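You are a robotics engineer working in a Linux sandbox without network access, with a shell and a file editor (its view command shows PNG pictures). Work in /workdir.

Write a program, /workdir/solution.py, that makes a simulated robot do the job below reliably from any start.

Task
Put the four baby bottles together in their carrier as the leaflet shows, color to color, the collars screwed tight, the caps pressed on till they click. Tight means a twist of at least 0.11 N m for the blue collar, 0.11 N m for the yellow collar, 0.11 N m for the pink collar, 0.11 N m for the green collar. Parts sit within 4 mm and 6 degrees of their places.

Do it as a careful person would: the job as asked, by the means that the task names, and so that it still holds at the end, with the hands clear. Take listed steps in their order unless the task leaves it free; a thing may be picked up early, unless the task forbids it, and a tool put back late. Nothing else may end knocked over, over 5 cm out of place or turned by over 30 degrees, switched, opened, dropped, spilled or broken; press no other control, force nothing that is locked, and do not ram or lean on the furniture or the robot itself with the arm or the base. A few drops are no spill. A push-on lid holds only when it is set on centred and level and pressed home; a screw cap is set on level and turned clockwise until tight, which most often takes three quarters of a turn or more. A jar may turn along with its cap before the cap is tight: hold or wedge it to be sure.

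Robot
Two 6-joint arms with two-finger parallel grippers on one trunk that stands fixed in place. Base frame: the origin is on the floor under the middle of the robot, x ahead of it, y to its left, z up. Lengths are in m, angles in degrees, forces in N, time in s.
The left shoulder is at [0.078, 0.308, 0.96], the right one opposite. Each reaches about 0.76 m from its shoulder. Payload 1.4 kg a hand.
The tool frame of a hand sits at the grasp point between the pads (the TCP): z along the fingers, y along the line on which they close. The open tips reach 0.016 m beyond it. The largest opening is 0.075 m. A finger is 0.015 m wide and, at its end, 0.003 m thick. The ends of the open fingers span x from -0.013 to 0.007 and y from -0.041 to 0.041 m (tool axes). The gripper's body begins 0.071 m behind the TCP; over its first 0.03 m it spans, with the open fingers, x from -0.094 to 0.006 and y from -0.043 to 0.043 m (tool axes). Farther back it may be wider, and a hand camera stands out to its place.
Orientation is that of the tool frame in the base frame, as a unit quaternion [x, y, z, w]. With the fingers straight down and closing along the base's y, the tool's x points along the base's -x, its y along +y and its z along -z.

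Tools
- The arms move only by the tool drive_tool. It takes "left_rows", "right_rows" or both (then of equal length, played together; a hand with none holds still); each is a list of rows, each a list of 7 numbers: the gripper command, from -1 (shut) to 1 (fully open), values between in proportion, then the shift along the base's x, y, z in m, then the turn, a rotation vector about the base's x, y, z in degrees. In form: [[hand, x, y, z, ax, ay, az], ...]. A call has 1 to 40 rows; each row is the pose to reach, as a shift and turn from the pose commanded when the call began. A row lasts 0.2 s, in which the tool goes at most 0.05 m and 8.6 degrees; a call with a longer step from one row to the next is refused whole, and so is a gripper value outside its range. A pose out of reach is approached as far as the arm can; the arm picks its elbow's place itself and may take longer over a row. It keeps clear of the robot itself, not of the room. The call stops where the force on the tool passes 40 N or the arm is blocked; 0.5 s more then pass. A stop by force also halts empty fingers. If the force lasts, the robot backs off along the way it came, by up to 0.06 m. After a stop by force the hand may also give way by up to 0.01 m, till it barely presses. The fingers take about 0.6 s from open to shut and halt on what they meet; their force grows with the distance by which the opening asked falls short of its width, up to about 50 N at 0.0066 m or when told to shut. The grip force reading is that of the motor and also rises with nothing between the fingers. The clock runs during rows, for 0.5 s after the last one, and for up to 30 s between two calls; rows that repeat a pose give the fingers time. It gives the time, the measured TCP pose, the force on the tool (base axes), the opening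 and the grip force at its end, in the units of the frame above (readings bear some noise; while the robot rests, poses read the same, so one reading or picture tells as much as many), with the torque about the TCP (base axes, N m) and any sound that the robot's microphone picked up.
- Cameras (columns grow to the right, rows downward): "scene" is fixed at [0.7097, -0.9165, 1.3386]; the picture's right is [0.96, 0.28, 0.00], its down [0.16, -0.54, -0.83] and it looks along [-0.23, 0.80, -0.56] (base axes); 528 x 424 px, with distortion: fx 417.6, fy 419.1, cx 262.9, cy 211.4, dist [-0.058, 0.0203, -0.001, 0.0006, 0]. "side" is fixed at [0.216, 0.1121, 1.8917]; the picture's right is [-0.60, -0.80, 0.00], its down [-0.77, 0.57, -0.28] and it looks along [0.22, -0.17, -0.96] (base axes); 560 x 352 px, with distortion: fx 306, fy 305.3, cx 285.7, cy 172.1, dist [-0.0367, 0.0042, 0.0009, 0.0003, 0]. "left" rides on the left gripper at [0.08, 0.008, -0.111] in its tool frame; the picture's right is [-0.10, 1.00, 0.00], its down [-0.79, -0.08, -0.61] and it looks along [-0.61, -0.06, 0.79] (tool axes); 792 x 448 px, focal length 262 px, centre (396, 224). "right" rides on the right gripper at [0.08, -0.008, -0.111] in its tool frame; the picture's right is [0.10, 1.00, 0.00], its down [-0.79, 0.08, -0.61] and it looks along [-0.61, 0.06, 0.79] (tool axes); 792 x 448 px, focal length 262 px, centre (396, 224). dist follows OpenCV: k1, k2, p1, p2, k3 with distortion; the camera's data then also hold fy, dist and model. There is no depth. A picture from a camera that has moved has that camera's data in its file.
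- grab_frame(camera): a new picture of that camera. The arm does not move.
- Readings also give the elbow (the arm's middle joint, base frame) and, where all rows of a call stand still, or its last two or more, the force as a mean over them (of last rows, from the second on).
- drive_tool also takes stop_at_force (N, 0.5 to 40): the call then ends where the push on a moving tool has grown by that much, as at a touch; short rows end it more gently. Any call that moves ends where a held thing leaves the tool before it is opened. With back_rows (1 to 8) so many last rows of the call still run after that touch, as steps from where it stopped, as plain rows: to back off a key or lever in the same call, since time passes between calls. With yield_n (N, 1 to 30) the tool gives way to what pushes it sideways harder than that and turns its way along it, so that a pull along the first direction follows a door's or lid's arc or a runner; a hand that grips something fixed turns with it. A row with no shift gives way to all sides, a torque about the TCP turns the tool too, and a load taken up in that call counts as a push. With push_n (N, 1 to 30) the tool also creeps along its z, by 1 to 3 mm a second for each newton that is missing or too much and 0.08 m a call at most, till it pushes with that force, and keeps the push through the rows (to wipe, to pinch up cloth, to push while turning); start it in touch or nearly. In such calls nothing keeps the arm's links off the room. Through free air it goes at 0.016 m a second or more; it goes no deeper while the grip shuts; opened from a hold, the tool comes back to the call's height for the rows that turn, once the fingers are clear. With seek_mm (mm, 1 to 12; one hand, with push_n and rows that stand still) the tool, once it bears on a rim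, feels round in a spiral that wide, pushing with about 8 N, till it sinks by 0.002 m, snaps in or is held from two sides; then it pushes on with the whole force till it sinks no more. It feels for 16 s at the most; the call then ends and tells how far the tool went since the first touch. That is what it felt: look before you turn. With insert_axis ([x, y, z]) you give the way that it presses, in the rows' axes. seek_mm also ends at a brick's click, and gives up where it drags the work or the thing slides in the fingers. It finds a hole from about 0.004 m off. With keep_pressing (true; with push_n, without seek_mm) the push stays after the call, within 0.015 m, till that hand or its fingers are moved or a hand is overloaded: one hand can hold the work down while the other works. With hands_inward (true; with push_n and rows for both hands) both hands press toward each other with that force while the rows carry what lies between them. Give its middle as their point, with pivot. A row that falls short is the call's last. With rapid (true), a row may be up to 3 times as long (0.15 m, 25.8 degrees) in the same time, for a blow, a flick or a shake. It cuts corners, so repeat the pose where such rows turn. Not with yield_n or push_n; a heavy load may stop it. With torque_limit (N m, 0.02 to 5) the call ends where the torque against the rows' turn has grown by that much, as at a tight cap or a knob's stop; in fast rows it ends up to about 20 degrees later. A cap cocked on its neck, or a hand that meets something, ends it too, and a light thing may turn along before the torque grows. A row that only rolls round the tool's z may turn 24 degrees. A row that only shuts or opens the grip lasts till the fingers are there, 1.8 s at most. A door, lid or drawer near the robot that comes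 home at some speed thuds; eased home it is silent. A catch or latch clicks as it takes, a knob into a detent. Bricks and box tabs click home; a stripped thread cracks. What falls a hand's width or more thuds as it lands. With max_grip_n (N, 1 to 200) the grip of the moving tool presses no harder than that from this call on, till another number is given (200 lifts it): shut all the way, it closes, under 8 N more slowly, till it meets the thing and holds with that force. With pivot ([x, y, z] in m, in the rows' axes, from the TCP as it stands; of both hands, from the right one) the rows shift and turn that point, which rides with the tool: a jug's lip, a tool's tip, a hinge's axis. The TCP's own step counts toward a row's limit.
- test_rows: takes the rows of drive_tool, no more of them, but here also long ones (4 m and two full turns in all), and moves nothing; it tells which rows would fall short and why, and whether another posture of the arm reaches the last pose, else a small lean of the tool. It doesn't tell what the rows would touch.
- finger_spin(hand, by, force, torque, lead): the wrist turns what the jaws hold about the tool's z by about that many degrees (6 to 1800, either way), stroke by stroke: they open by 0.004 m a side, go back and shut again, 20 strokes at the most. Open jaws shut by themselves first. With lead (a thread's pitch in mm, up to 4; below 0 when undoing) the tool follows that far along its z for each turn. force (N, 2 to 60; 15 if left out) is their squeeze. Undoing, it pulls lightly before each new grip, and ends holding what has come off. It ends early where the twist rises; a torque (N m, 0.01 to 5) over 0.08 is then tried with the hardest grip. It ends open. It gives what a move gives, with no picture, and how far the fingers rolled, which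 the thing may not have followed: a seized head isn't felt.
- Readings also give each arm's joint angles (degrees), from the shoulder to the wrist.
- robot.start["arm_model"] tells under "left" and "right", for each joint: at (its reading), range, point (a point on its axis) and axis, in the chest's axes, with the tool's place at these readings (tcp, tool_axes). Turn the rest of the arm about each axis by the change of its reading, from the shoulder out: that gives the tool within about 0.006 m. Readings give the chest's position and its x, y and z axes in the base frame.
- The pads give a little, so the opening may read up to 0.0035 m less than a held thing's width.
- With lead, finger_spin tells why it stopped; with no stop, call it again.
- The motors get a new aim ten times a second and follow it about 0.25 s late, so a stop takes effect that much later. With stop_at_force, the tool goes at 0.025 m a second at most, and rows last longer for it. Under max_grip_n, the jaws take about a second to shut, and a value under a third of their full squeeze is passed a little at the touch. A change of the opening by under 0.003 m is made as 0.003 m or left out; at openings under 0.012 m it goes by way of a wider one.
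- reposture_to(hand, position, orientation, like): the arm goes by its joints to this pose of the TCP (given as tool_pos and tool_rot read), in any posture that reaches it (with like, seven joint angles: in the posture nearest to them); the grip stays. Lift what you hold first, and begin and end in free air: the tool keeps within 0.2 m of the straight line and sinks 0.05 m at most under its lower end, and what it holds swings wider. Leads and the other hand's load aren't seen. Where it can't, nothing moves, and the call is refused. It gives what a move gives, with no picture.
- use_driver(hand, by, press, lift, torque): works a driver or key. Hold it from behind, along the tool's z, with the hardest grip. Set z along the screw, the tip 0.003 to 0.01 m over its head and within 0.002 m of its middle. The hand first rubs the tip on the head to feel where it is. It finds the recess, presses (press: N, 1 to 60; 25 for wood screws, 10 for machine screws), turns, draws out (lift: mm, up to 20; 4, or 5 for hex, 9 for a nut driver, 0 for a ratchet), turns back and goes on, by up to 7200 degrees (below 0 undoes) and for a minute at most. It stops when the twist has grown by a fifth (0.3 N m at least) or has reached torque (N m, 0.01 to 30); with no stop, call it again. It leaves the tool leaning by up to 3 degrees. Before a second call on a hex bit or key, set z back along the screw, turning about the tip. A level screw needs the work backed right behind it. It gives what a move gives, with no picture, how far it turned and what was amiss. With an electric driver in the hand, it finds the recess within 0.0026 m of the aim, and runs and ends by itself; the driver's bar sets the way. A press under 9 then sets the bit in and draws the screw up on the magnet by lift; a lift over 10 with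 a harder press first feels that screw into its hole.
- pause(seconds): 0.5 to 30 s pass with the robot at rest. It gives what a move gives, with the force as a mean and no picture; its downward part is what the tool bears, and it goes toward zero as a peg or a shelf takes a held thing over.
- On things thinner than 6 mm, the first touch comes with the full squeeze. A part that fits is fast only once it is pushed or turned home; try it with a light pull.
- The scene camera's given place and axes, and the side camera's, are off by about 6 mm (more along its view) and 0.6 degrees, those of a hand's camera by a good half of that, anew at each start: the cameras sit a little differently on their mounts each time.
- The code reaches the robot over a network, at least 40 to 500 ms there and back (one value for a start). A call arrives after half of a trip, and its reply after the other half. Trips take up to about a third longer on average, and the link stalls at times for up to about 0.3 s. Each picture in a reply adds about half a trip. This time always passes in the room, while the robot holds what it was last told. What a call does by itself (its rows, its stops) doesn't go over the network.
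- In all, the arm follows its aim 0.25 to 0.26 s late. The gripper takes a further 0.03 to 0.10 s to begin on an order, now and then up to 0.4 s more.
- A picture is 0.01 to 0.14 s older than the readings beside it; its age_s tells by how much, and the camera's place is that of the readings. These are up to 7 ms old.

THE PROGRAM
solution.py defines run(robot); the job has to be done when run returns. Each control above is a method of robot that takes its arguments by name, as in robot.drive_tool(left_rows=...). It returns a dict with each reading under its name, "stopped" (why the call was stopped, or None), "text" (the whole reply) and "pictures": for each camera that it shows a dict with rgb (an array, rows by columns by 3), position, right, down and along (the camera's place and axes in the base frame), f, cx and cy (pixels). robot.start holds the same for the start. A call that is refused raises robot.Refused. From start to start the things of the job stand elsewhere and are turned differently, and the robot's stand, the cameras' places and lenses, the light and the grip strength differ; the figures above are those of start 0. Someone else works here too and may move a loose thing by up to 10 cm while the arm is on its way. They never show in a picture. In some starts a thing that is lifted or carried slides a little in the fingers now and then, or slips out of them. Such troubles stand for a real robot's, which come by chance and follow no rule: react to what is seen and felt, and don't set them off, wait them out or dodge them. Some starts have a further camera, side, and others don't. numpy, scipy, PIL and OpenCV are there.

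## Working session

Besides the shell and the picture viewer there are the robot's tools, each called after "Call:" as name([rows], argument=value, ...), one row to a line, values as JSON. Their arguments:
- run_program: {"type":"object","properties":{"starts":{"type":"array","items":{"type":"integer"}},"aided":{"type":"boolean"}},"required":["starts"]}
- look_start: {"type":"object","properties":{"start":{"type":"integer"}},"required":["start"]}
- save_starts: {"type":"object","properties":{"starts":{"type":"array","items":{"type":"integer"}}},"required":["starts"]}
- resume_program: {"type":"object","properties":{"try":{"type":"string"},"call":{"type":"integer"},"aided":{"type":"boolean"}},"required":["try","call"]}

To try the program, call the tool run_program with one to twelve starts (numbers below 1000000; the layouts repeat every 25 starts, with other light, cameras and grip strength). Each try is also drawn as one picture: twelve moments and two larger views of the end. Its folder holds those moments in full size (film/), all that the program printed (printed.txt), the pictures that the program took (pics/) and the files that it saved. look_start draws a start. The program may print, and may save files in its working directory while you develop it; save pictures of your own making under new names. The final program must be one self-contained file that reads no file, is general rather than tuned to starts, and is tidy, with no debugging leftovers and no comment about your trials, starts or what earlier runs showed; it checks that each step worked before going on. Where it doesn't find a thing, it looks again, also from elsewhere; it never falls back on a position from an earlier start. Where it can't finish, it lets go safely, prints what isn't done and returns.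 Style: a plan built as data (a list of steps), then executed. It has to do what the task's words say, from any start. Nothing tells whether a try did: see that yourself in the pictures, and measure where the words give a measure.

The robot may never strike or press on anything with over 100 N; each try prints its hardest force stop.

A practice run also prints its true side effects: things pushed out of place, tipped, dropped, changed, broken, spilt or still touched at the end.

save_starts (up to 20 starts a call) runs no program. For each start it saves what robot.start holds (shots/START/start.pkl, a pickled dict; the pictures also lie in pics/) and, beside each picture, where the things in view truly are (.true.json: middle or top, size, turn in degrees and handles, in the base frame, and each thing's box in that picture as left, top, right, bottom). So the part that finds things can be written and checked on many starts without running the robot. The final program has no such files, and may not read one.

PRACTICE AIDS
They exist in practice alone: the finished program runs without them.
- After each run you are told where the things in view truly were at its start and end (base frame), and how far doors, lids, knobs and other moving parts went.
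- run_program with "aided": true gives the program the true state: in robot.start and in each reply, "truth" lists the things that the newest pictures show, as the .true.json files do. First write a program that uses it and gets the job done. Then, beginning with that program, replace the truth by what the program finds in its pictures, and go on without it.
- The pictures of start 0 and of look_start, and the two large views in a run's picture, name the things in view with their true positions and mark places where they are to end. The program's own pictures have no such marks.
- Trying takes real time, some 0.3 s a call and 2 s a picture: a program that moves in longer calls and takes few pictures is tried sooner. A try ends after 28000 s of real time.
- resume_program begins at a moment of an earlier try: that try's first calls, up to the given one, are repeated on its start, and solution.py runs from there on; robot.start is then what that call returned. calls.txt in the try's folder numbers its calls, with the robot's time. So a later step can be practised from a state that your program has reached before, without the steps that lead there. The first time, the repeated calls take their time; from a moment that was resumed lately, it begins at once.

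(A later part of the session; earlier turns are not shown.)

```bash
cd /workdir && cat src/k_run.py src/a_base.py
```

```text
# ---------------------------------------------------------------- the plan

@dataclass(frozen=True)
class Step:
    """A skill of Hands and what it is used on."""
    action: str
    kind: str
    colour: str = ""

    def __str__(self):
        return " ".join(filter(None, (self.action, "the", self.colour, self.kind)))


# The leaflet's order. Within one kind of part the colours may come in any order.
PLAN = [
    Step("explore", "workplace"),
    Step("fetch", "carrier"),
    *(Step("put", kind, colour) for kind in ("bottle", "tube", "nipple") for colour in COLOURS),
    *(Step(action, "collar", colour) for colour in COLOURS for action in ("put", "screw")),
    *(Step(action, "cap", colour) for colour in COLOURS for action in ("put", "press")),
    Step("inspect", "bottles"),
]
TRIES = 9
MISHAPS = 40


class Job:
    """Takes the steps in their order; one that fails is tried again after the others of its kind."""

    def __init__(self, robot):
        self.hands = Hands(robot)
        self.taken, self.failures, self.cramped = set(), Counter(), Counter()

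    def is_done(self, step):
        """Steps on a bottle count as done only as long as their part is known to be in place."""
        if not step.colour:
            return step in self.taken
        part = self.hands.world.stacks[step.colour][PARTS.index(step.kind):][:1]
        return bool(part) and (step.action == "put" or part[0] in self.hands.world.fast)

    def next_step(self):
        due, colours = [], set()
        for step in PLAN:
            if not self.is_done(step) and step.colour not in colours:
                colours |= {step.colour} - {""}
                if self.failures[step] < TRIES:
                    due.append(step)
                elif step.action == "explore":
                    return None
        return min((step for step in due if step.kind == due[0].kind), key=self.failures.__getitem__, default=None)

    def work(self):
        hands, tangled, unsure = self.hands, False, False
        while self.failures.total() < MISHAPS:
            step = None
            try:
                if tangled:
                    hands.get_clear()
                if unsure and PLAN[0] in self.taken:
                    hands.world.review(hands.survey())
                tangled = unsure = False
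                if not (step := self.next_step()):
                    return
                hands.margin = MARGINS[min(self.cramped[step], len(MARGINS) - 1)]
                getattr(hands, step.action)(step.kind, step.colour)
                self.taken.add(step)
            except Failed as trouble:
                print(f"Could not {step or 'recover'}: {trouble}.")
                self.failures[step] += 1
                self.cramped[step] += isinstance(trouble, Cramped)
                if hands.out and not isinstance(trouble, Cramped):
                    hands.out.shunned.append(hands.goal)
                tangled = True
                unsure |= not isinstance(trouble, Hindered) or any(arm.load for arm in hands.arms)

    def finish(self):
        """Let go, take the hands out of the way and tell what is not done."""
        for action in (self.hands.get_clear, self.hands.park):
            with suppress(Failed):
                action()
        undone = [str(step) for step in PLAN if not self.is_done(step)]
        print("Not done: " + "; ".join(undone) + "." if undone else "All four bottles are put together.")


def run(robot):
    job = Job(robot)
    job.work()
    job.finish()
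"""Assemble four baby bottles in their carrier with two arms and their hand cameras."""

from collections import Counter
from contextlib import suppress
from dataclasses import dataclass, field, replace
from functools import cache
from itertools import combinations, groupby, islice, product
from operator import attrgetter, itemgetter

import cv2
import numpy as np
from scipy.cluster.hierarchy import DisjointSet
from scipy.linalg import block_diag
from scipy.ndimage import gaussian_filter
from scipy.spatial import ConvexHull, KDTree
from scipy.spatial.transform import Rotation

cv2.setNumThreads(1)

MM = 0.001
DEG = np.pi / 180
UP = np.array([0.0, 0.0, 1.0])


class Failed(Exception):
    """A step did not work, and things may not be where they were."""


class Hindered(Failed):
    """A step cannot be done as planned; nothing was disturbed."""


class Cramped(Hindered):
    """No plan for a step leaves as much room as was asked for."""


# ---------------------------------------------------------------- poses (4 x 4, batched)

def unit(v):
    v = np.asarray(v, float)
    return v / np.maximum(np.linalg.norm(v, axis=-1, keepdims=True), 1e-12)


def shift(x=0.0, y=0.0, z=0.0):
    x, y, z = np.broadcast_arrays(x, y, z)
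    pose = np.tile(np.eye(4), x.shape + (1, 1))
    pose[..., 0, 3], pose[..., 1, 3], pose[..., 2, 3] = x, y, z
    return pose


def turn(axis, angle):
    """Rotation about the coordinate axis 0, 1 or 2."""
    angle = np.asarray(angle, float)
    pose = np.tile(np.eye(4), angle.shape + (1, 1))
    i, j = (axis + 1) % 3, (axis + 2) % 3
    pose[..., i, i] = pose[..., j, j] = np.cos(angle)
    pose[..., j, i] = np.sin(angle)
    pose[..., i, j] = -np.sin(angle)
    return pose


def pose_of(position, rotvec=(0.0, 0.0, 0.0)):
    pose = np.eye(4)
    pose[:3, :3] = Rotation.from_rotvec(rotvec).as_matrix()
    pose[:3, 3] = position
    return pose


def invert(pose):
    out = np.array(pose)
    out[..., :3, :3] = np.swapaxes(pose[..., :3, :3], -1, -2)
    out[..., :3, 3] = -np.einsum("...ij,...j->...i", out[..., :3, :3], pose[..., :3, 3])
    return out


def apply(pose, points):
    return points @ np.swapaxes(pose[..., :3, :3], -1, -2) + (
        pose[:3, 3] if pose.ndim == 2 else pose[..., None, :3, 3])


def rotvec_of(matrix):
    return Rotation.from_matrix(matrix[..., :3, :3]).as_rotvec()


def rigid(pose):
    """The pose, rid of the rounding errors that products of poses gather."""
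    return pose_of(pose[:3, 3], rotvec_of(pose))


def nudged(pose, move=(0.0, 0.0, 0.0), rotvec=(0.0, 0.0, 0.0)):
    """The pose shifted, and turned about its own origin, in base axes."""
    out = pose.copy()
    out[:3, :3] = Rotation.from_rotvec(rotvec).as_matrix() @ pose[:3, :3]
    out[:3, 3] += move
    return out


def angle_between(a, b):
    return float(np.arccos(np.clip(unit(a) @ unit(b), -1, 1)))


def skew(v):
    return np.cross(np.eye(3), v[..., None, :])


def tool_pose(position, yaw, pitch=0.0, roll=0.0):
    """Fingers down, then leaning by pitch toward the heading yaw, then rolled (degrees)."""
    return shift(*position) @ turn(2, yaw * DEG) @ turn(1, np.pi - pitch * DEG) @ turn(2, roll * DEG)


# ---------------------------------------------------------------- arm kinematics

JOINT_AXES = (2, 1, 1, 1, 0, 2)
LINKS = np.array([[0.02, 0, 0], [0, 0, 0.264], [-0.06, 0, 0.245], [0, 0, 0.074], [0, 0, 0],
                  [0.044, 0, 0.1663]])
JOINT_LOW = np.array([-148, -88, 2, -88, -88, -118]) * DEG
JOINT_HIGH = np.array([148, 118, 175, 88, 88, 118]) * DEG
LEAST_BEND = 20 * DEG
JOINT_STIFFNESS = np.array([80, 80, 80, 10, 10, 10])
LINK_MASS = (0.0, 1.2, 1.0, 0.45, 0.35, 0.7)
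JOINT_FLEX = np.array([0, 0.053, 0.118, 0.278, 0.68, 0.1]) * DEG
JOINT_PLAY = np.array([0, 0.195, 0, 0.062, 0.025, 0.054]) * DEG
JOINT_LASH = np.array([0.116, 0.047, 0.066, 0.056, 0.05, 0.03]) * DEG


def chain(root, q):
    """Frames of the six joints and of the tool, shape (..., 7, 4, 4)."""
    pose, frames = root, []
    for j, axis in enumerate(JOINT_AXES):
        pose = pose @ turn(axis, q[..., j])
        frames.append(pose)
        pose = pose @ shift(*LINKS[j])
    return np.stack(frames + [pose], axis=-3)


def forward(root, q):
    return chain(root, q)[..., 6, :, :]


def joint_lines(root, q):
    """Points and directions of the joint axes."""
    frames = chain(root, q)
    axes = np.stack([frames[..., j, :3, axis] for j, axis in enumerate(JOINT_AXES)], axis=-2)
    return frames[..., :6, :3, 3], axes


def inverse(root, pose):
    """Joint angles for tool poses, and how far they stay inside their ranges (< 0: no solution)."""
    pose = invert(root) @ pose
    wrist = pose[..., :3, 3] - pose[..., :3, :3] @ LINKS[5]
    q0 = np.arctan2(wrist[..., 1], wrist[..., 0])
    rest = turn(2, -q0) @ pose
    pitch = (np.arctan2(rest[..., 0, 2], rest[..., 2, 2]) + np.pi / 4) % (2 * np.pi) - np.pi / 4
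    out = np.hypot(wrist[..., 0], wrist[..., 1]) - LINKS[0, 0] - LINKS[3, 2] * np.sin(pitch)
    up = wrist[..., 2] - LINKS[3, 2] * np.cos(pitch)
    upper, lower = np.linalg.norm(LINKS[1]), np.linalg.norm(LINKS[2])
    cosine = (out ** 2 + up ** 2 - upper ** 2 - lower ** 2) / (2 * upper * lower)
    bend = np.arccos(np.clip(cosine, -1, 1))
    q1 = np.arctan2(out, up) - np.arctan2(lower * np.sin(bend), upper + lower * np.cos(bend))
    q2 = bend + np.arctan2(-LINKS[2, 0], LINKS[2, 2])
    q = np.stack([q0, q1, q2, pitch - q1 - q2, np.arcsin(np.clip(-rest[..., 1, 2], -1, 1)),
                  np.arctan2(rest[..., 1, 0], rest[..., 1, 1])], axis=-1)
    room = np.minimum(q - JOINT_LOW, JOINT_HIGH - q).min(-1)
    return q, np.minimum(room, (bend - LEAST_BEND) / 2.5 + np.minimum(1 - cosine, 0))


def gravity_sag(root, q):
    """How far the joints give under the arm's own weight, unseen by the motors."""
    frames = chain(root, q)
    points, axes = joint_lines(root, q)
    middles = (frames[..., :6, :3, 3] + frames[..., 1:, :3, 3]) / 2
    torque = np.zeros(q.shape)
    for link, mass in enumerate(LINK_MASS):
        moment = np.cross(middles[..., link:link + 1, :] - points, -9.81 * mass * UP)
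        torque += (moment * axes).sum(-1) * (np.arange(6) <= link)
    return JOINT_FLEX * torque + JOINT_PLAY * np.tanh(torque / 0.03)
```

```bash
cd /workdir && cat src/b_arm.py src/d_shapes.py
```

```text
# ---------------------------------------------------------------- one arm with its camera

FULL_OPEN = 0.075
CAMERA_PLACE = np.array([0.08045, 0.0079, -0.11075])
FOOT_LEAN = -0.83 * DEG
FRICTION_LAG = np.array([0.28, 0.65, 0.6, 0.38, 0.36, 0.38]) * DEG


@dataclass
class View:
    """A hand camera's picture, with the joint angles (less their offsets) and the camera's pose."""
    arm: "Arm"
    rgb: np.ndarray
    focal: float
    centre: np.ndarray
    angles: np.ndarray
    opening: float
    pose: np.ndarray = None
    cache: dict = field(default_factory=dict)

    def project(self, points):
        local = apply(invert(self.pose), points)
        return local[..., :2] / np.maximum(local[..., 2:], 1e-3) * self.focal + self.centre

    def rays(self, pixels):
        flat = (pixels - self.centre) / self.focal
        return unit(np.concatenate([flat, np.ones_like(flat[..., :1])], -1) @ self.pose[:3, :3].T)

    @property
    def eye(self):
        return self.pose[:3, 3]

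    @property
    def tool(self):
        return self.pose @ invert(self.arm.mount)


def grip_for(opening):
    return 2 * opening / FULL_OPEN - 1


def camera_pose(picture):
    axes = np.array([picture["right"], picture["down"], picture["along"]]).T
    return pose_of(picture["position"], rotvec_of(axes))


class Arm:
    """Moves an arm through true joint angles, making up for offsets, sag and friction."""

    def __init__(self, robot, name):
        self.robot, self.name = robot, name
        self.side = 1 if name == "left" else -1
        model = robot.start["arm_model"][name]
        chest = np.round(robot.start["chest position"], 3)
        self.nominal_root = pose_of(chest + [*model["point"][0][:2], model["point"][1][2]])
        self.middle = np.array([0.42, 0.3 * self.side, 0.85])
        reading = inverse(self.nominal_root, tool_pose(self.middle, 0))[0]
        self.middle_angles = reading + gravity_sag(self.nominal_root, reading)
        self.grip, self.heard, self.shunned, self.astray = 1.0, "", [], False
        self.load = self.hold = self.width = None
        self.note(robot.start)
        self.command = self.reading.copy()
        tool = pose_of(robot.start[name + "_tool_pos"], rotvec_of(np.array(model["tool_axes"]).T))
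        camera = camera_pose(robot.start["pictures"][name])
        self.nominal_mount = invert(tool) @ camera
        self.nominal_mount[:3, 3] = CAMERA_PLACE * [1, self.side, 1]
        self.camera_slip = (tool @ self.nominal_mount)[:3, 3] - camera[:3, 3]
        self.set_errors(np.zeros(18))
        self.lag = np.stack([np.zeros(6), FRICTION_LAG], 1)
        self.lag_spread = np.tile(np.diag([0.3 * DEG, 0.12 * DEG]) ** 2, (6, 1, 1))

    def set_errors(self, errors):
        """Joint offsets, shift and turn of the camera, shift and turn of the arm's foot.

        In the middle of the workspace the tool's position reads right but for the foot's shift."""
        self.offset = errors[:6].copy()
        self.mount = self.nominal_mount @ pose_of(errors[6:9], errors[9:12])
        root = nudged(self.nominal_root, rotvec=errors[15:] + [0, FOOT_LEAN, 0])
        miss = self.middle - forward(root, self.middle_angles + self.offset)[:3, 3]
        self.root = nudged(root, miss + errors[12:15])

    def note(self, reply):
        """Take over the readings of a reply."""
        angles = np.delete(reply[self.name + "_joint angles"], 2) - np.array([0, 0, 0, 0, 90, 0])
        coarse = angles * DEG * [-self.side, 1, 1, 1, -self.side, -self.side]
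        pose = forward(self.nominal_root, coarse)
        pose[:3, 3] = reply[self.name + "_tool_pos"]
        fine = inverse(self.nominal_root, pose)[0]
        self.reading = fine if np.abs(fine - coarse).max() < 0.3 * DEG else coarse
        self.opening = reply[self.name + "_gripper_width"]
        self.force = np.array(reply[self.name + "_ft_force"])
        self.moment = np.array(reply[self.name + "_moment"])
        self.reply = reply

    @property
    def q(self):
        """The true joint angles."""
        return (self.reading + self.offset + gravity_sag(self.root, self.reading)
                - JOINT_LASH * self.friction_state())

    @property
    def pose(self):
        return forward(self.root, self.q)

    @property
    def clicked(self):
        return "snap" in self.heard or "click" in self.heard

    @property
    def parked(self):
        return self.solve(tool_pose((0.25, 0.42 * self.side, 0.98), 15 * self.side))[0]

    def solve(self, pose):
        """True joint angles for tool poses, and the room that they and their readings leave."""
        q, room = inverse(self.root, pose)
        reading = q - self.offset
        limits = np.minimum(reading - JOINT_LOW, JOINT_HIGH - reading).min(-1) - 1.5 * DEG
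        return q, np.min([room, limits, inverse(self.nominal_root, pose)[1]], 0)

    def camera_at(self, angles):
        return forward(self.root, angles + self.offset) @ self.mount

    def look(self):
        picture = self.robot.grab_frame(camera=self.name)["pictures"][self.name]
        tool = nudged(camera_pose(picture), self.camera_slip) @ invert(self.nominal_mount)
        reading = inverse(self.nominal_root, tool)[0]
        if np.abs(reading - self.reading).max() < 3 * DEG:
            self.reading = reading
        centre = np.array([picture["cx"], picture["cy"]]) - 0.5
        return View(self, np.asarray(picture["rgb"]), picture["f"], centre, self.q - self.offset,
                    self.opening, self.pose @ self.mount)

    def send(self, commands, grips=None, **options):
        """Play commanded joint angles as rows."""
        grips = np.broadcast_to(self.grip if grips is None else grips, len(commands))
        commands = np.clip(commands, JOINT_LOW + 0.8 * DEG, JOINT_HIGH - 0.8 * DEG)
        poses = forward(self.nominal_root, commands)
        first = 0
        while first < len(poses):
            base = forward(self.nominal_root, self.command)
            part = poses[first:first + 40]
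            turns = rotvec_of(part @ invert(base))
            wide = np.flatnonzero(np.linalg.norm(turns, axis=1) > 165 * DEG)
            count = wide[0] if len(wide) else len(part)
            rows = np.c_[grips[first:first + count], part[:count, :3, 3] - base[:3, 3],
                         turns[:count] / DEG]
            try:
                self.note(self.robot.drive_tool(**{self.name + "_rows": rows.tolist()}, **options))
            except self.robot.Refused as refusal:
                raise Hindered(f"a move was refused: {refusal}") from refusal
            first += count
            self.command, self.grip = np.array(commands[first - 1]), float(rows[-1, 0])
            self.heard += self.reply.get("heard") or ""
            if self.reply["stopped"] or "out of reach" in self.reply["text"]:
                self.command, self.astray = self.reading + self.lag[:, 0], True
                raise Failed(self.reply["stopped"]) if self.reply["stopped"] else Hindered("a move fell short")

    def resync(self):
        """Give the command outright: rows are relative to it, and a broken-off move leaves it in doubt."""
        pose = forward(self.nominal_root, self.command)
        with suppress(self.robot.Refused):
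            self.note(self.robot.reposture_to(
                hand=self.name, position=pose[:3, 3].tolist(), like=list(self.reply[self.name + "_joint angles"]),
                orientation=Rotation.from_matrix(pose[:3, :3]).as_quat().tolist()))
            self.astray = False

    def open_to(self, opening):
        """Take the strain off the arm and set the fingers."""
        eased = self.reading + self.lag[:, 0]
        rows = self.spaced([eased, eased])
        self.send(rows + [eased], [self.grip] * len(rows) + [grip_for(opening)])

    def shut(self, force):
        self.send([self.command] * 3, -1, max_grip_n=force)

    def friction_state(self):
        """Where each command lies in its joint's dead band, from -1 to 1."""
        return np.clip((self.command - self.reading - self.lag[:, 0]) / self.lag[:, 1], -1, 1)

    def paced(self, path, speed):
        """Sample a joint path row by row, easing in and out."""
        path = np.asarray(path)
        fine = np.concatenate([np.linspace(a, b, 12, endpoint=False)
                               for a, b in zip(path[:-1], path[1:])] + [path[-1:]])
        poses = forward(self.root, fine)
        metres = np.linalg.norm(np.diff(poses[:, :3, 3], axis=0), axis=1)
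        radians = np.linalg.norm(rotvec_of(poses[1:] @ invert(poses[:-1])), axis=1)
        joints = np.abs(np.diff(fine, axis=0)).max(1)
        rows = np.max([metres / 0.04, radians / (6.8 * DEG), joints / (11 * DEG)], 0) / speed
        ways = unit(np.diff(fine, axis=0))
        bends = np.linalg.norm(np.diff(ways, axis=0), axis=1) * np.minimum(12 * np.minimum(rows[1:], rows[:-1]), 1)
        rows += 0.6 * min(speed, 1) * (np.r_[bends, 0] + np.r_[0, bends])
        along = np.r_[0, np.cumsum(rows + 1e-9)]
        count = int(np.ceil(along[-1] + 1.0))
        weights = np.minimum(1, 0.4 * np.minimum(np.arange(count) + 1.5, count - np.arange(count)))
        while along[-1] > weights.sum():
            weights = np.insert(weights, len(weights) // 2, 1.0)
        marks = np.cumsum(weights) / weights.sum() * along[-1]
        return np.stack([np.interp(marks, along, fine[:, j]) for j in range(6)], 1)

    def follow(self, path, speed=1.0, opening=None, learn=True):
        """Go through true joint angles; each command leads its joint by the friction's lag."""
        wanted = self.paced([self.q, *path], speed)
        wanted = wanted - self.offset - gravity_sag(self.root, wanted)
        state, commands = self.friction_state(), []
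        before = self.reading - JOINT_LASH * state
        run = np.zeros(6)
        for angles in wanted:
            step = angles - before
            state = np.clip(state + step / (0.08 * DEG), -1, 1)
            run = np.where(run * step >= 0, run + step, step)
            commands.append(angles + self.lag[:, 0] + (self.lag[:, 1] + JOINT_LASH) * state)
            before = angles
        rows = self.spaced(commands + commands[-1:])
        late = np.arange(len(rows)) >= min(3, len(rows) - 4)
        self.send(rows, np.where(late, self.grip if opening is None else grip_for(opening), self.grip))
        if learn:
            self.learn_lag(np.where(np.abs(run) > 0.4 * DEG, state, 0), np.abs(wanted[-1] - wanted[0]).max())

    def give(self, q, forces):
        """How far the commands must lie beyond the soft joints for the tool to push with forces (base axes)."""
        points, axes = joint_lines(self.root, q)
        levers = forward(self.root, q)[:, None, :3, 3] - points
        return (np.cross(axes, levers) * np.reshape(forces, (-1, 1, 3))).sum(-1) * (1 / JOINT_STIFFNESS + JOINT_FLEX)

    def bear(self, poses, forces):
        """Go through poses in contact, one a row, pushing with forces."""
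        q = self.solve(poses)[0]
        state, leads, give = np.zeros(6), [], self.give(q, forces)
        for step in np.diff(q, axis=0, prepend=q[:1]):
            state = np.clip(state + step / (0.08 * DEG), -1, 1)
            leads.append(self.lag[:, 0] + self.lag[:, 1] * state)
        try:
            self.send(self.spaced(q - self.offset - gravity_sag(self.root, q) + leads + give))
        except Hindered:
            self.command = self.command + self.astray * self.give(self.q[None], -self.force)[0]
            raise

    def spaced(self, commands):
        """Split steps that are too long for one row."""
        out, before = [], self.command
        for command in commands:
            a, b = forward(self.root, np.array([before, command]))
            parts = max(np.linalg.norm(b[:3, 3] - a[:3, 3]) / 0.049,
                        np.linalg.norm(rotvec_of(b @ invert(a))) / (8.4 * DEG))
            parts = 1 if parts <= 1 else int(np.ceil(parts * 1.2))
            out += list(np.linspace(before, command, parts + 1)[1:])
            before = command
        return out

    def learn_lag(self, direction, travel):
        """Kalman update of each joint's bias and friction from where it came to rest."""
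        seen = self.command - self.reading
        for j in range(6):
            self.lag_spread[j] += np.diag([0.12 * DEG, 0.04 * DEG]) ** 2 * min(2, 0.15 + 3 * travel)
            h = np.array([1.0, direction[j]])
            miss = seen[j] - self.lag[j] @ h
            if abs(direction[j]) == 1 and abs(miss) < 2.5 * DEG:
                gain = self.lag_spread[j] @ h / (h @ self.lag_spread[j] @ h + (0.06 * DEG) ** 2)
                self.lag[j] += gain * miss
                self.lag_spread[j] -= np.outer(gain, h @ self.lag_spread[j])
        self.lag[:, 1] = np.clip(self.lag[:, 1], 0.4 * FRICTION_LAG, 2.2 * FRICTION_LAG)

    def line(self, goal, start=None):
        """Joint path of a straight move of the tool."""
        start = self.pose if start is None else start
        move, spin = goal[:3, 3] - start[:3, 3], rotvec_of(goal @ invert(start))
        count = int(max(np.linalg.norm(move) / 0.015, np.linalg.norm(spin) / (5 * DEG))) + 1
        poses = np.array([nudged(start, move * t, spin * t) for t in np.arange(1, count + 1) / count])
        path, room = self.solve(poses)
        if room.min() < -1.5 * DEG:
            raise Hindered("a straight move leaves the arm's reach")
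        return list(path)

    def slide(self, goal, speed=0.5, **options):
        self.follow(self.line(goal), speed, **options)

    def settle(self, goal, tolerance=0.7 * MM, tries=4, onward=None):
        """Come to rest on a pose: joints that are off take a short run-up to break their friction."""
        target = self.solve(goal)[0]
        points, axes = joint_lines(self.root, target)
        levers = np.linalg.norm(np.cross(axes, goal[:3, 3] - points), axis=1) + 0.03
        heading = np.zeros(6) if onward is None else self.solve(onward)[0] - target
        for _ in range(tries):
            miss = target - self.q
            error = (goal[:3, 3] - self.pose[:3, 3]) * [1, 1, 0.5]
            if np.linalg.norm(error) < tolerance and np.abs(miss).max() < 0.6 * DEG:
                break
            off = np.abs(miss) * levers > 0.35 * tolerance
            way = np.sign(np.where(np.abs(heading) > 0.3 * DEG, heading, miss))
            run_up = np.where(off & (miss * way < 0.6 * DEG), target - way * 0.6 * DEG, self.q)
            final = np.where(off, target, self.q)
            self.rows_through([run_up, (run_up + 3 * final) / 4, final], np.where(off, way, 0))
        return goal[:3, 3] - self.pose[:3, 3]

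    def rows_through(self, path, way):
        """One row for each set of angles; the joints with a way end moving that way."""
        wanted = np.array(path) - self.offset - gravity_sag(self.root, np.array(path))
        first = np.where(np.abs(wanted[0] - self.reading) > 0.02 * DEG,
                         np.sign(wanted[0] - self.reading), way)
        commands = [np.where(way == 0, self.command, angles + self.lag[:, 0] + self.lag[:, 1] * lead)
                    for angles, lead in zip(wanted, [first] + [way] * len(path))]
        self.send(self.spaced(commands[:1] + commands + commands[-1:]))
        self.learn_lag(way, 0.0)


# ---------------------------------------------------------------- solid shapes

class Lathe:
    """A body of revolution about z. Its section runs from the bottom over the outside to the top,
    as rows of radius, height (mm) and whether that ring shows as an edge."""

    CELL = 0.5 * MM
    RIM = 0.065

    def __init__(self, section):
        section = np.array(section, float)
        self.corners, self.shows = section[:, :2] * MM, section[:, 2] > 0
        self.radius, self.height = self.corners.max(0)
        self.middle = np.array([0, 0, self.height / 2])
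        self.reach = np.hypot(self.radius, self.height / 2)
        steps = np.roll(self.corners, -1, 0) - self.corners
        self.normals = unit(steps[:, ::-1] * [1, -1])
        counts = np.ceil(np.linalg.norm(steps, axis=1) / (3 * MM)).astype(int)
        counts[(self.corners[:, 0] == 0) & (steps[:, 0] == 0)] = 0
        self.face = np.repeat(np.arange(len(steps)), counts)
        share = np.concatenate([(np.arange(n) + 0.5) / max(n, 1) for n in counts])
        self.skin = self.corners[self.face] + share[:, None] * steps[self.face]
        grid = np.stack(np.meshgrid(np.arange(0, self.radius + self.RIM, self.CELL),
                                    np.arange(-self.RIM, self.height + self.RIM, self.CELL),
                                    indexing="ij"), -1)
        offsets, steps = grid[:, :, None] - self.corners[counts > 0], steps[counts > 0]
        along = np.clip((offsets * steps).sum(-1) / (steps ** 2).sum(-1), 0, 1)
        self.field = np.linalg.norm(offsets - along[..., None] * steps, axis=-1).min(-1)
        inside = np.zeros(self.field.shape, np.uint8)
        polygon = (self.corners + [0, self.RIM])[:, ::-1] / self.CELL
        cv2.fillPoly(inside, [np.round(16 * polygon).astype(np.int32)], 1, shift=4)
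        self.field[inside > 0] *= -1

    def distance(self, points):
        i = np.hypot(points[..., 0], points[..., 1]) / self.CELL + 0.5
        j = (points[..., 2] + self.RIM) / self.CELL + 0.5
        rows, columns = self.field.shape
        return self.field[np.minimum(i, rows - 1).astype(int), np.clip(j, 0, columns - 1).astype(int)]

    @staticmethod
    def spun(section, angle):
        """Points of the section, turned about the axis."""
        return np.stack(np.broadcast_arrays(section[..., 0] * np.cos(angle),
                                            section[..., 0] * np.sin(angle), section[..., 1]), -1)

    @cache
    def surface(self, spacing):
        """Points spread over the surface, and their normals."""
        points, normals = [], []
        for k in range(0, len(self.skin), max(1, round(spacing / (3 * MM)))):
            angles = np.linspace(0, 2 * np.pi, int(6.3 * self.skin[k, 0] / spacing) + 2, endpoint=False) + k
            points.append(self.spun(self.skin[k], angles))
            normals.append(self.spun(self.normals[self.face[k]], angles))
        return np.concatenate(points), np.concatenate(normals)

    def contour(self, eye):
        """Points and directions of the edges and outlines that face an eye."""
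        angle = np.linspace(0, 2 * np.pi, 40, endpoint=False)[:, None]
        rings = self.spun(self.corners, angle)
        facing = [((eye - rings) * self.spun(normals, angle)).sum(-1) > 0
                  for normals in (self.normals, np.roll(self.normals, 1, 0))]
        shown = (facing[0] != facing[1]) | (facing[0] & self.shows)
        shown &= (self.corners[:, 0] > 10 * MM) | (np.arange(40)[:, None] % 2 == 0)
        rings = rings[shown & (self.corners[:, 0] > 0)]
        points, directions = [rings], [unit(np.cross(UP, rings))]
        normals = self.normals[self.face]
        cosine = ((self.skin - [0, eye[2]]) * normals).sum(1) / (
            normals[:, 0] * np.hypot(eye[0], eye[1]) + 1e-12)
        limb = np.abs(cosine) < 1
        for side in (-1, 1):
            angle = np.arctan2(eye[1], eye[0]) + side * np.arccos(cosine[limb])
            points.append(self.spun(self.skin[limb], angle))
            directions.append(self.spun(normals[limb, ::-1] * [-1, 1], angle))
        return np.concatenate(points), np.concatenate(directions)


class Tray:
    """A rectangular plate (mm) with a row of like bodies standing on it."""

    def __init__(self, size, body=None, places=()):
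        self.half = np.array(size) * MM / 2
        self.body, self.places = body, np.reshape(places, (-1, 3)) * MM
        self.middle = self.half * UP
        self.reach = np.linalg.norm(self.half)
        corners = np.array([[-1, -1, 2], [1, -1, 2], [1, 1, 2], [-1, 1, 2]]) * self.half
        steps = np.roll(corners, -1, 0) - corners
        counts = (np.linalg.norm(steps, axis=1) / (6 * MM)).astype(int)
        self.rim = np.concatenate([corner + step * (np.arange(n)[:, None] + 0.5) / n
                                   for corner, step, n in zip(corners, steps, counts)])
        self.along = np.repeat(unit(steps), counts, 0)

    def distance(self, points):
        beyond = np.abs(points - self.middle) - self.half
        out = np.linalg.norm(np.maximum(beyond, 0), axis=-1) + np.minimum(beyond.max(-1), 0)
        for place in self.places:
            out = np.minimum(out, self.body.distance(points - place))
        return out

    @cache
    def surface(self, spacing):
        x, y = (np.linspace(-h, h, int(2 * h / spacing) + 2) for h in self.half[:2] - 2 * MM)
        top = np.stack(np.meshgrid(x, y, 2 * self.half[2]), -1).reshape(-1, 3)
        points, normals = [top, self.rim], [np.tile(UP, (len(top), 1)), np.cross(self.along, UP)]
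        for place in self.places:
            more = self.body.surface(min(spacing, 7 * MM))
            points.append(more[0] + place)
            normals.append(more[1])
        return np.concatenate(points), np.concatenate(normals)

    def contour(self, eye):
        near = ((eye - self.rim) * np.cross(self.along, UP)).sum(1) > 0
        points, directions = [self.rim, self.rim[near] * [1, 1, 0]], [self.along, self.along[near]]
        for place in self.places:
            more = self.body.contour(eye - place)
            points.append(more[0] + place)
            directions.append(more[1])
        return np.concatenate(points), np.concatenate(directions)


WELL = Lathe([(27.5, 0, 0), (31.7, 0, 0), (31.7, 17, 1), (31.7, 27, 1), (31.5, 30, 1), (28.5, 30, 1), (27.5, 27, 0)])
SHAPES = {
    "bottle": Lathe([(0, 0, 0), (24.3, 0, 0), (25.9, 1.4, 1), (26.4, 67.6, 1), (26.4, 86.2, 1), (25.7, 90.3, 0),
                     (23.3, 96.4, 0), (18.7, 103.1, 0), (18.5, 117.7, 1), (16.2, 117.7, 1), (16.1, 20, 0), (0, 20, 0)]),
    "tube": Lathe([(0, 0, 0), (3.8, 0, 1), (3.8, 68.3, 0), (8.8, 79.7, 0), (14.3, 91.7, 0), (14.2, 99.2, 0),
                   (18, 99.3, 1), (18.1, 101.6, 1), (9.8, 101.6, 0), (9.8, 111.8, 1), (8, 114, 1), (0, 114, 0)]),
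    "nipple": Lathe([(0, 0, 0), (17.5, 0, 1), (17.8, 2.5, 1), (13.7, 2.6, 1), (13.8, 10.2, 0), (12.5, 17.2, 0),
                     (8.3, 23.5, 0), (5.3, 28.4, 0), (5.3, 37.6, 0), (3.4, 41, 0), (0, 42, 0)]),
    "collar": Lathe([(19.5, 0, 1), (24.4, 0, 1), (24.4, 12.2, 0), (21.4, 13.1, 0), (21.7, 17.1, 0), (21.2, 18.8, 1),
                     (14.3, 18.8, 1), (14.3, 17, 0), (19.5, 17, 0)]),
    "cap": Lathe([(22, 0, 1), (23.8, 0, 1), (23, 20, 0), (21.4, 40, 0), (19.3, 45.4, 0), (17.8, 47.6, 1), (0, 50, 0),
                  (0, 44, 0), (17, 42, 0)]),
    "well": WELL,
    "carrier": Tray((330, 90, 6), WELL, [(x, 0, 6) for x in (-123, -41, 41, 123)]),
    "board": Tray((320, 240, 9)),
    "leaflet": Tray((420, 300, 2)),
    "peg": Lathe([(0, 0, 0), (9, 0, 0), (9, 45, 1), (4.5, 45, 1), (4.5, 2, 0), (0, 2, 0)]),
}
PEG_PLACES = shift(np.array([-113, -38, 38, 113]) * MM, -74 * MM, 9 * MM)
PARTS = ("bottle", "tube", "nipple", "collar", "cap")


@dataclass(eq=False)
class Thing:
    """A part or a piece of the workplace, with its pose (origin at the middle of its foot)."""
    kind: str
    colour: str
    pose: np.ndarray = None
    worth: float = 0.0

    @property
    def shape(self):
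        return SHAPES[self.kind]

    @property
    def middle(self):
        return apply(self.pose, self.shape.middle)

    @property
    def tilt(self):
        return angle_between(self.pose[:3, 2], UP)

    def __str__(self):
        return f"{self.colour} {self.kind}"


# ---------------------------------------------------------------- the hand (tool axes)

def block(*levels):
    """Corners of a convex block, from levels of z, x from, x to, y from and y to (mm)."""
    return MM * np.array([(x, y, level[0]) for level in levels for x in level[1:3] for y in level[3:]])


FINGER = (block((16.5, -5.5, 6.3, 0, 2.5), (-12, -30, 6.3, 0, 8)),
          block((-12, -30, 6.3, 0, 8), (-38, -54, 6.3, 0, 19)),
          block((-38, -54, 6.3, 0, 19), (-52, -88, 6.3, 0, 24), (-70, -88, 6.3, 0, 24)))
PALM = (block((-62, -94, 6.3, -38, 38), (-88, -94, 6.3, -44, 44)),
        block((-88, -96, -14, -30, 30), (-195, -74, -14, -30, 30)))
LENS = (block((-106, 70, 101, -19, 19), (-136, 70, 101, -19, 19)),
        block((-119, -14, 70, -12, 12), (-127, -14, 70, -12, 12)))
BLOCK_PLANES = [np.unique(ConvexHull(corners).equations.round(6), axis=0) for corners in FINGER + PALM]


def hand_hides(view, points, margin=2 * MM):
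    """Whether the hand lies between its own camera and the points."""
    eye, ends = view.arm.mount[:3, 3], apply(invert(view.tool), points)
    hidden = np.zeros(len(points), bool)
    for k, planes in enumerate(BLOCK_PLANES):
        for side in (-1, 1) if k < len(FINGER) else (1,):
            normals = planes[:, :3] * [1, side, 1]
            room = margin - planes[:, 3] + planes[:, 1] * view.opening / 2 * (k < len(FINGER))
            room, rate = room - normals @ eye, (ends - eye) @ normals.T + 1e-12
            enter = np.where(rate < 0, room / rate, 0).max(1)
            hidden |= enter < np.where(rate > 0, room / rate, 1).min(1).clip(max=1)
    return hidden


def own_hand_mask(view, margin):
    """The pixels that the camera's own hand covers, and so many more around them."""
    mask = np.zeros(view.rgb.shape[:2], np.uint8)
    fingers = [(corners + [0, view.opening / 2, 0]) * [1, side, 1] for corners in FINGER for side in (-1, 1)]
    for corners in fingers + list(PALM):
        pixels = view.project(apply(view.tool, corners)).clip(-5000, 5000)
        cv2.fillConvexPoly(mask, cv2.convexHull(np.round(pixels).astype(np.int32)), 1)
    return cv2.dilate(mask, np.ones((2 * margin + 1, 2 * margin + 1), np.uint8))
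```

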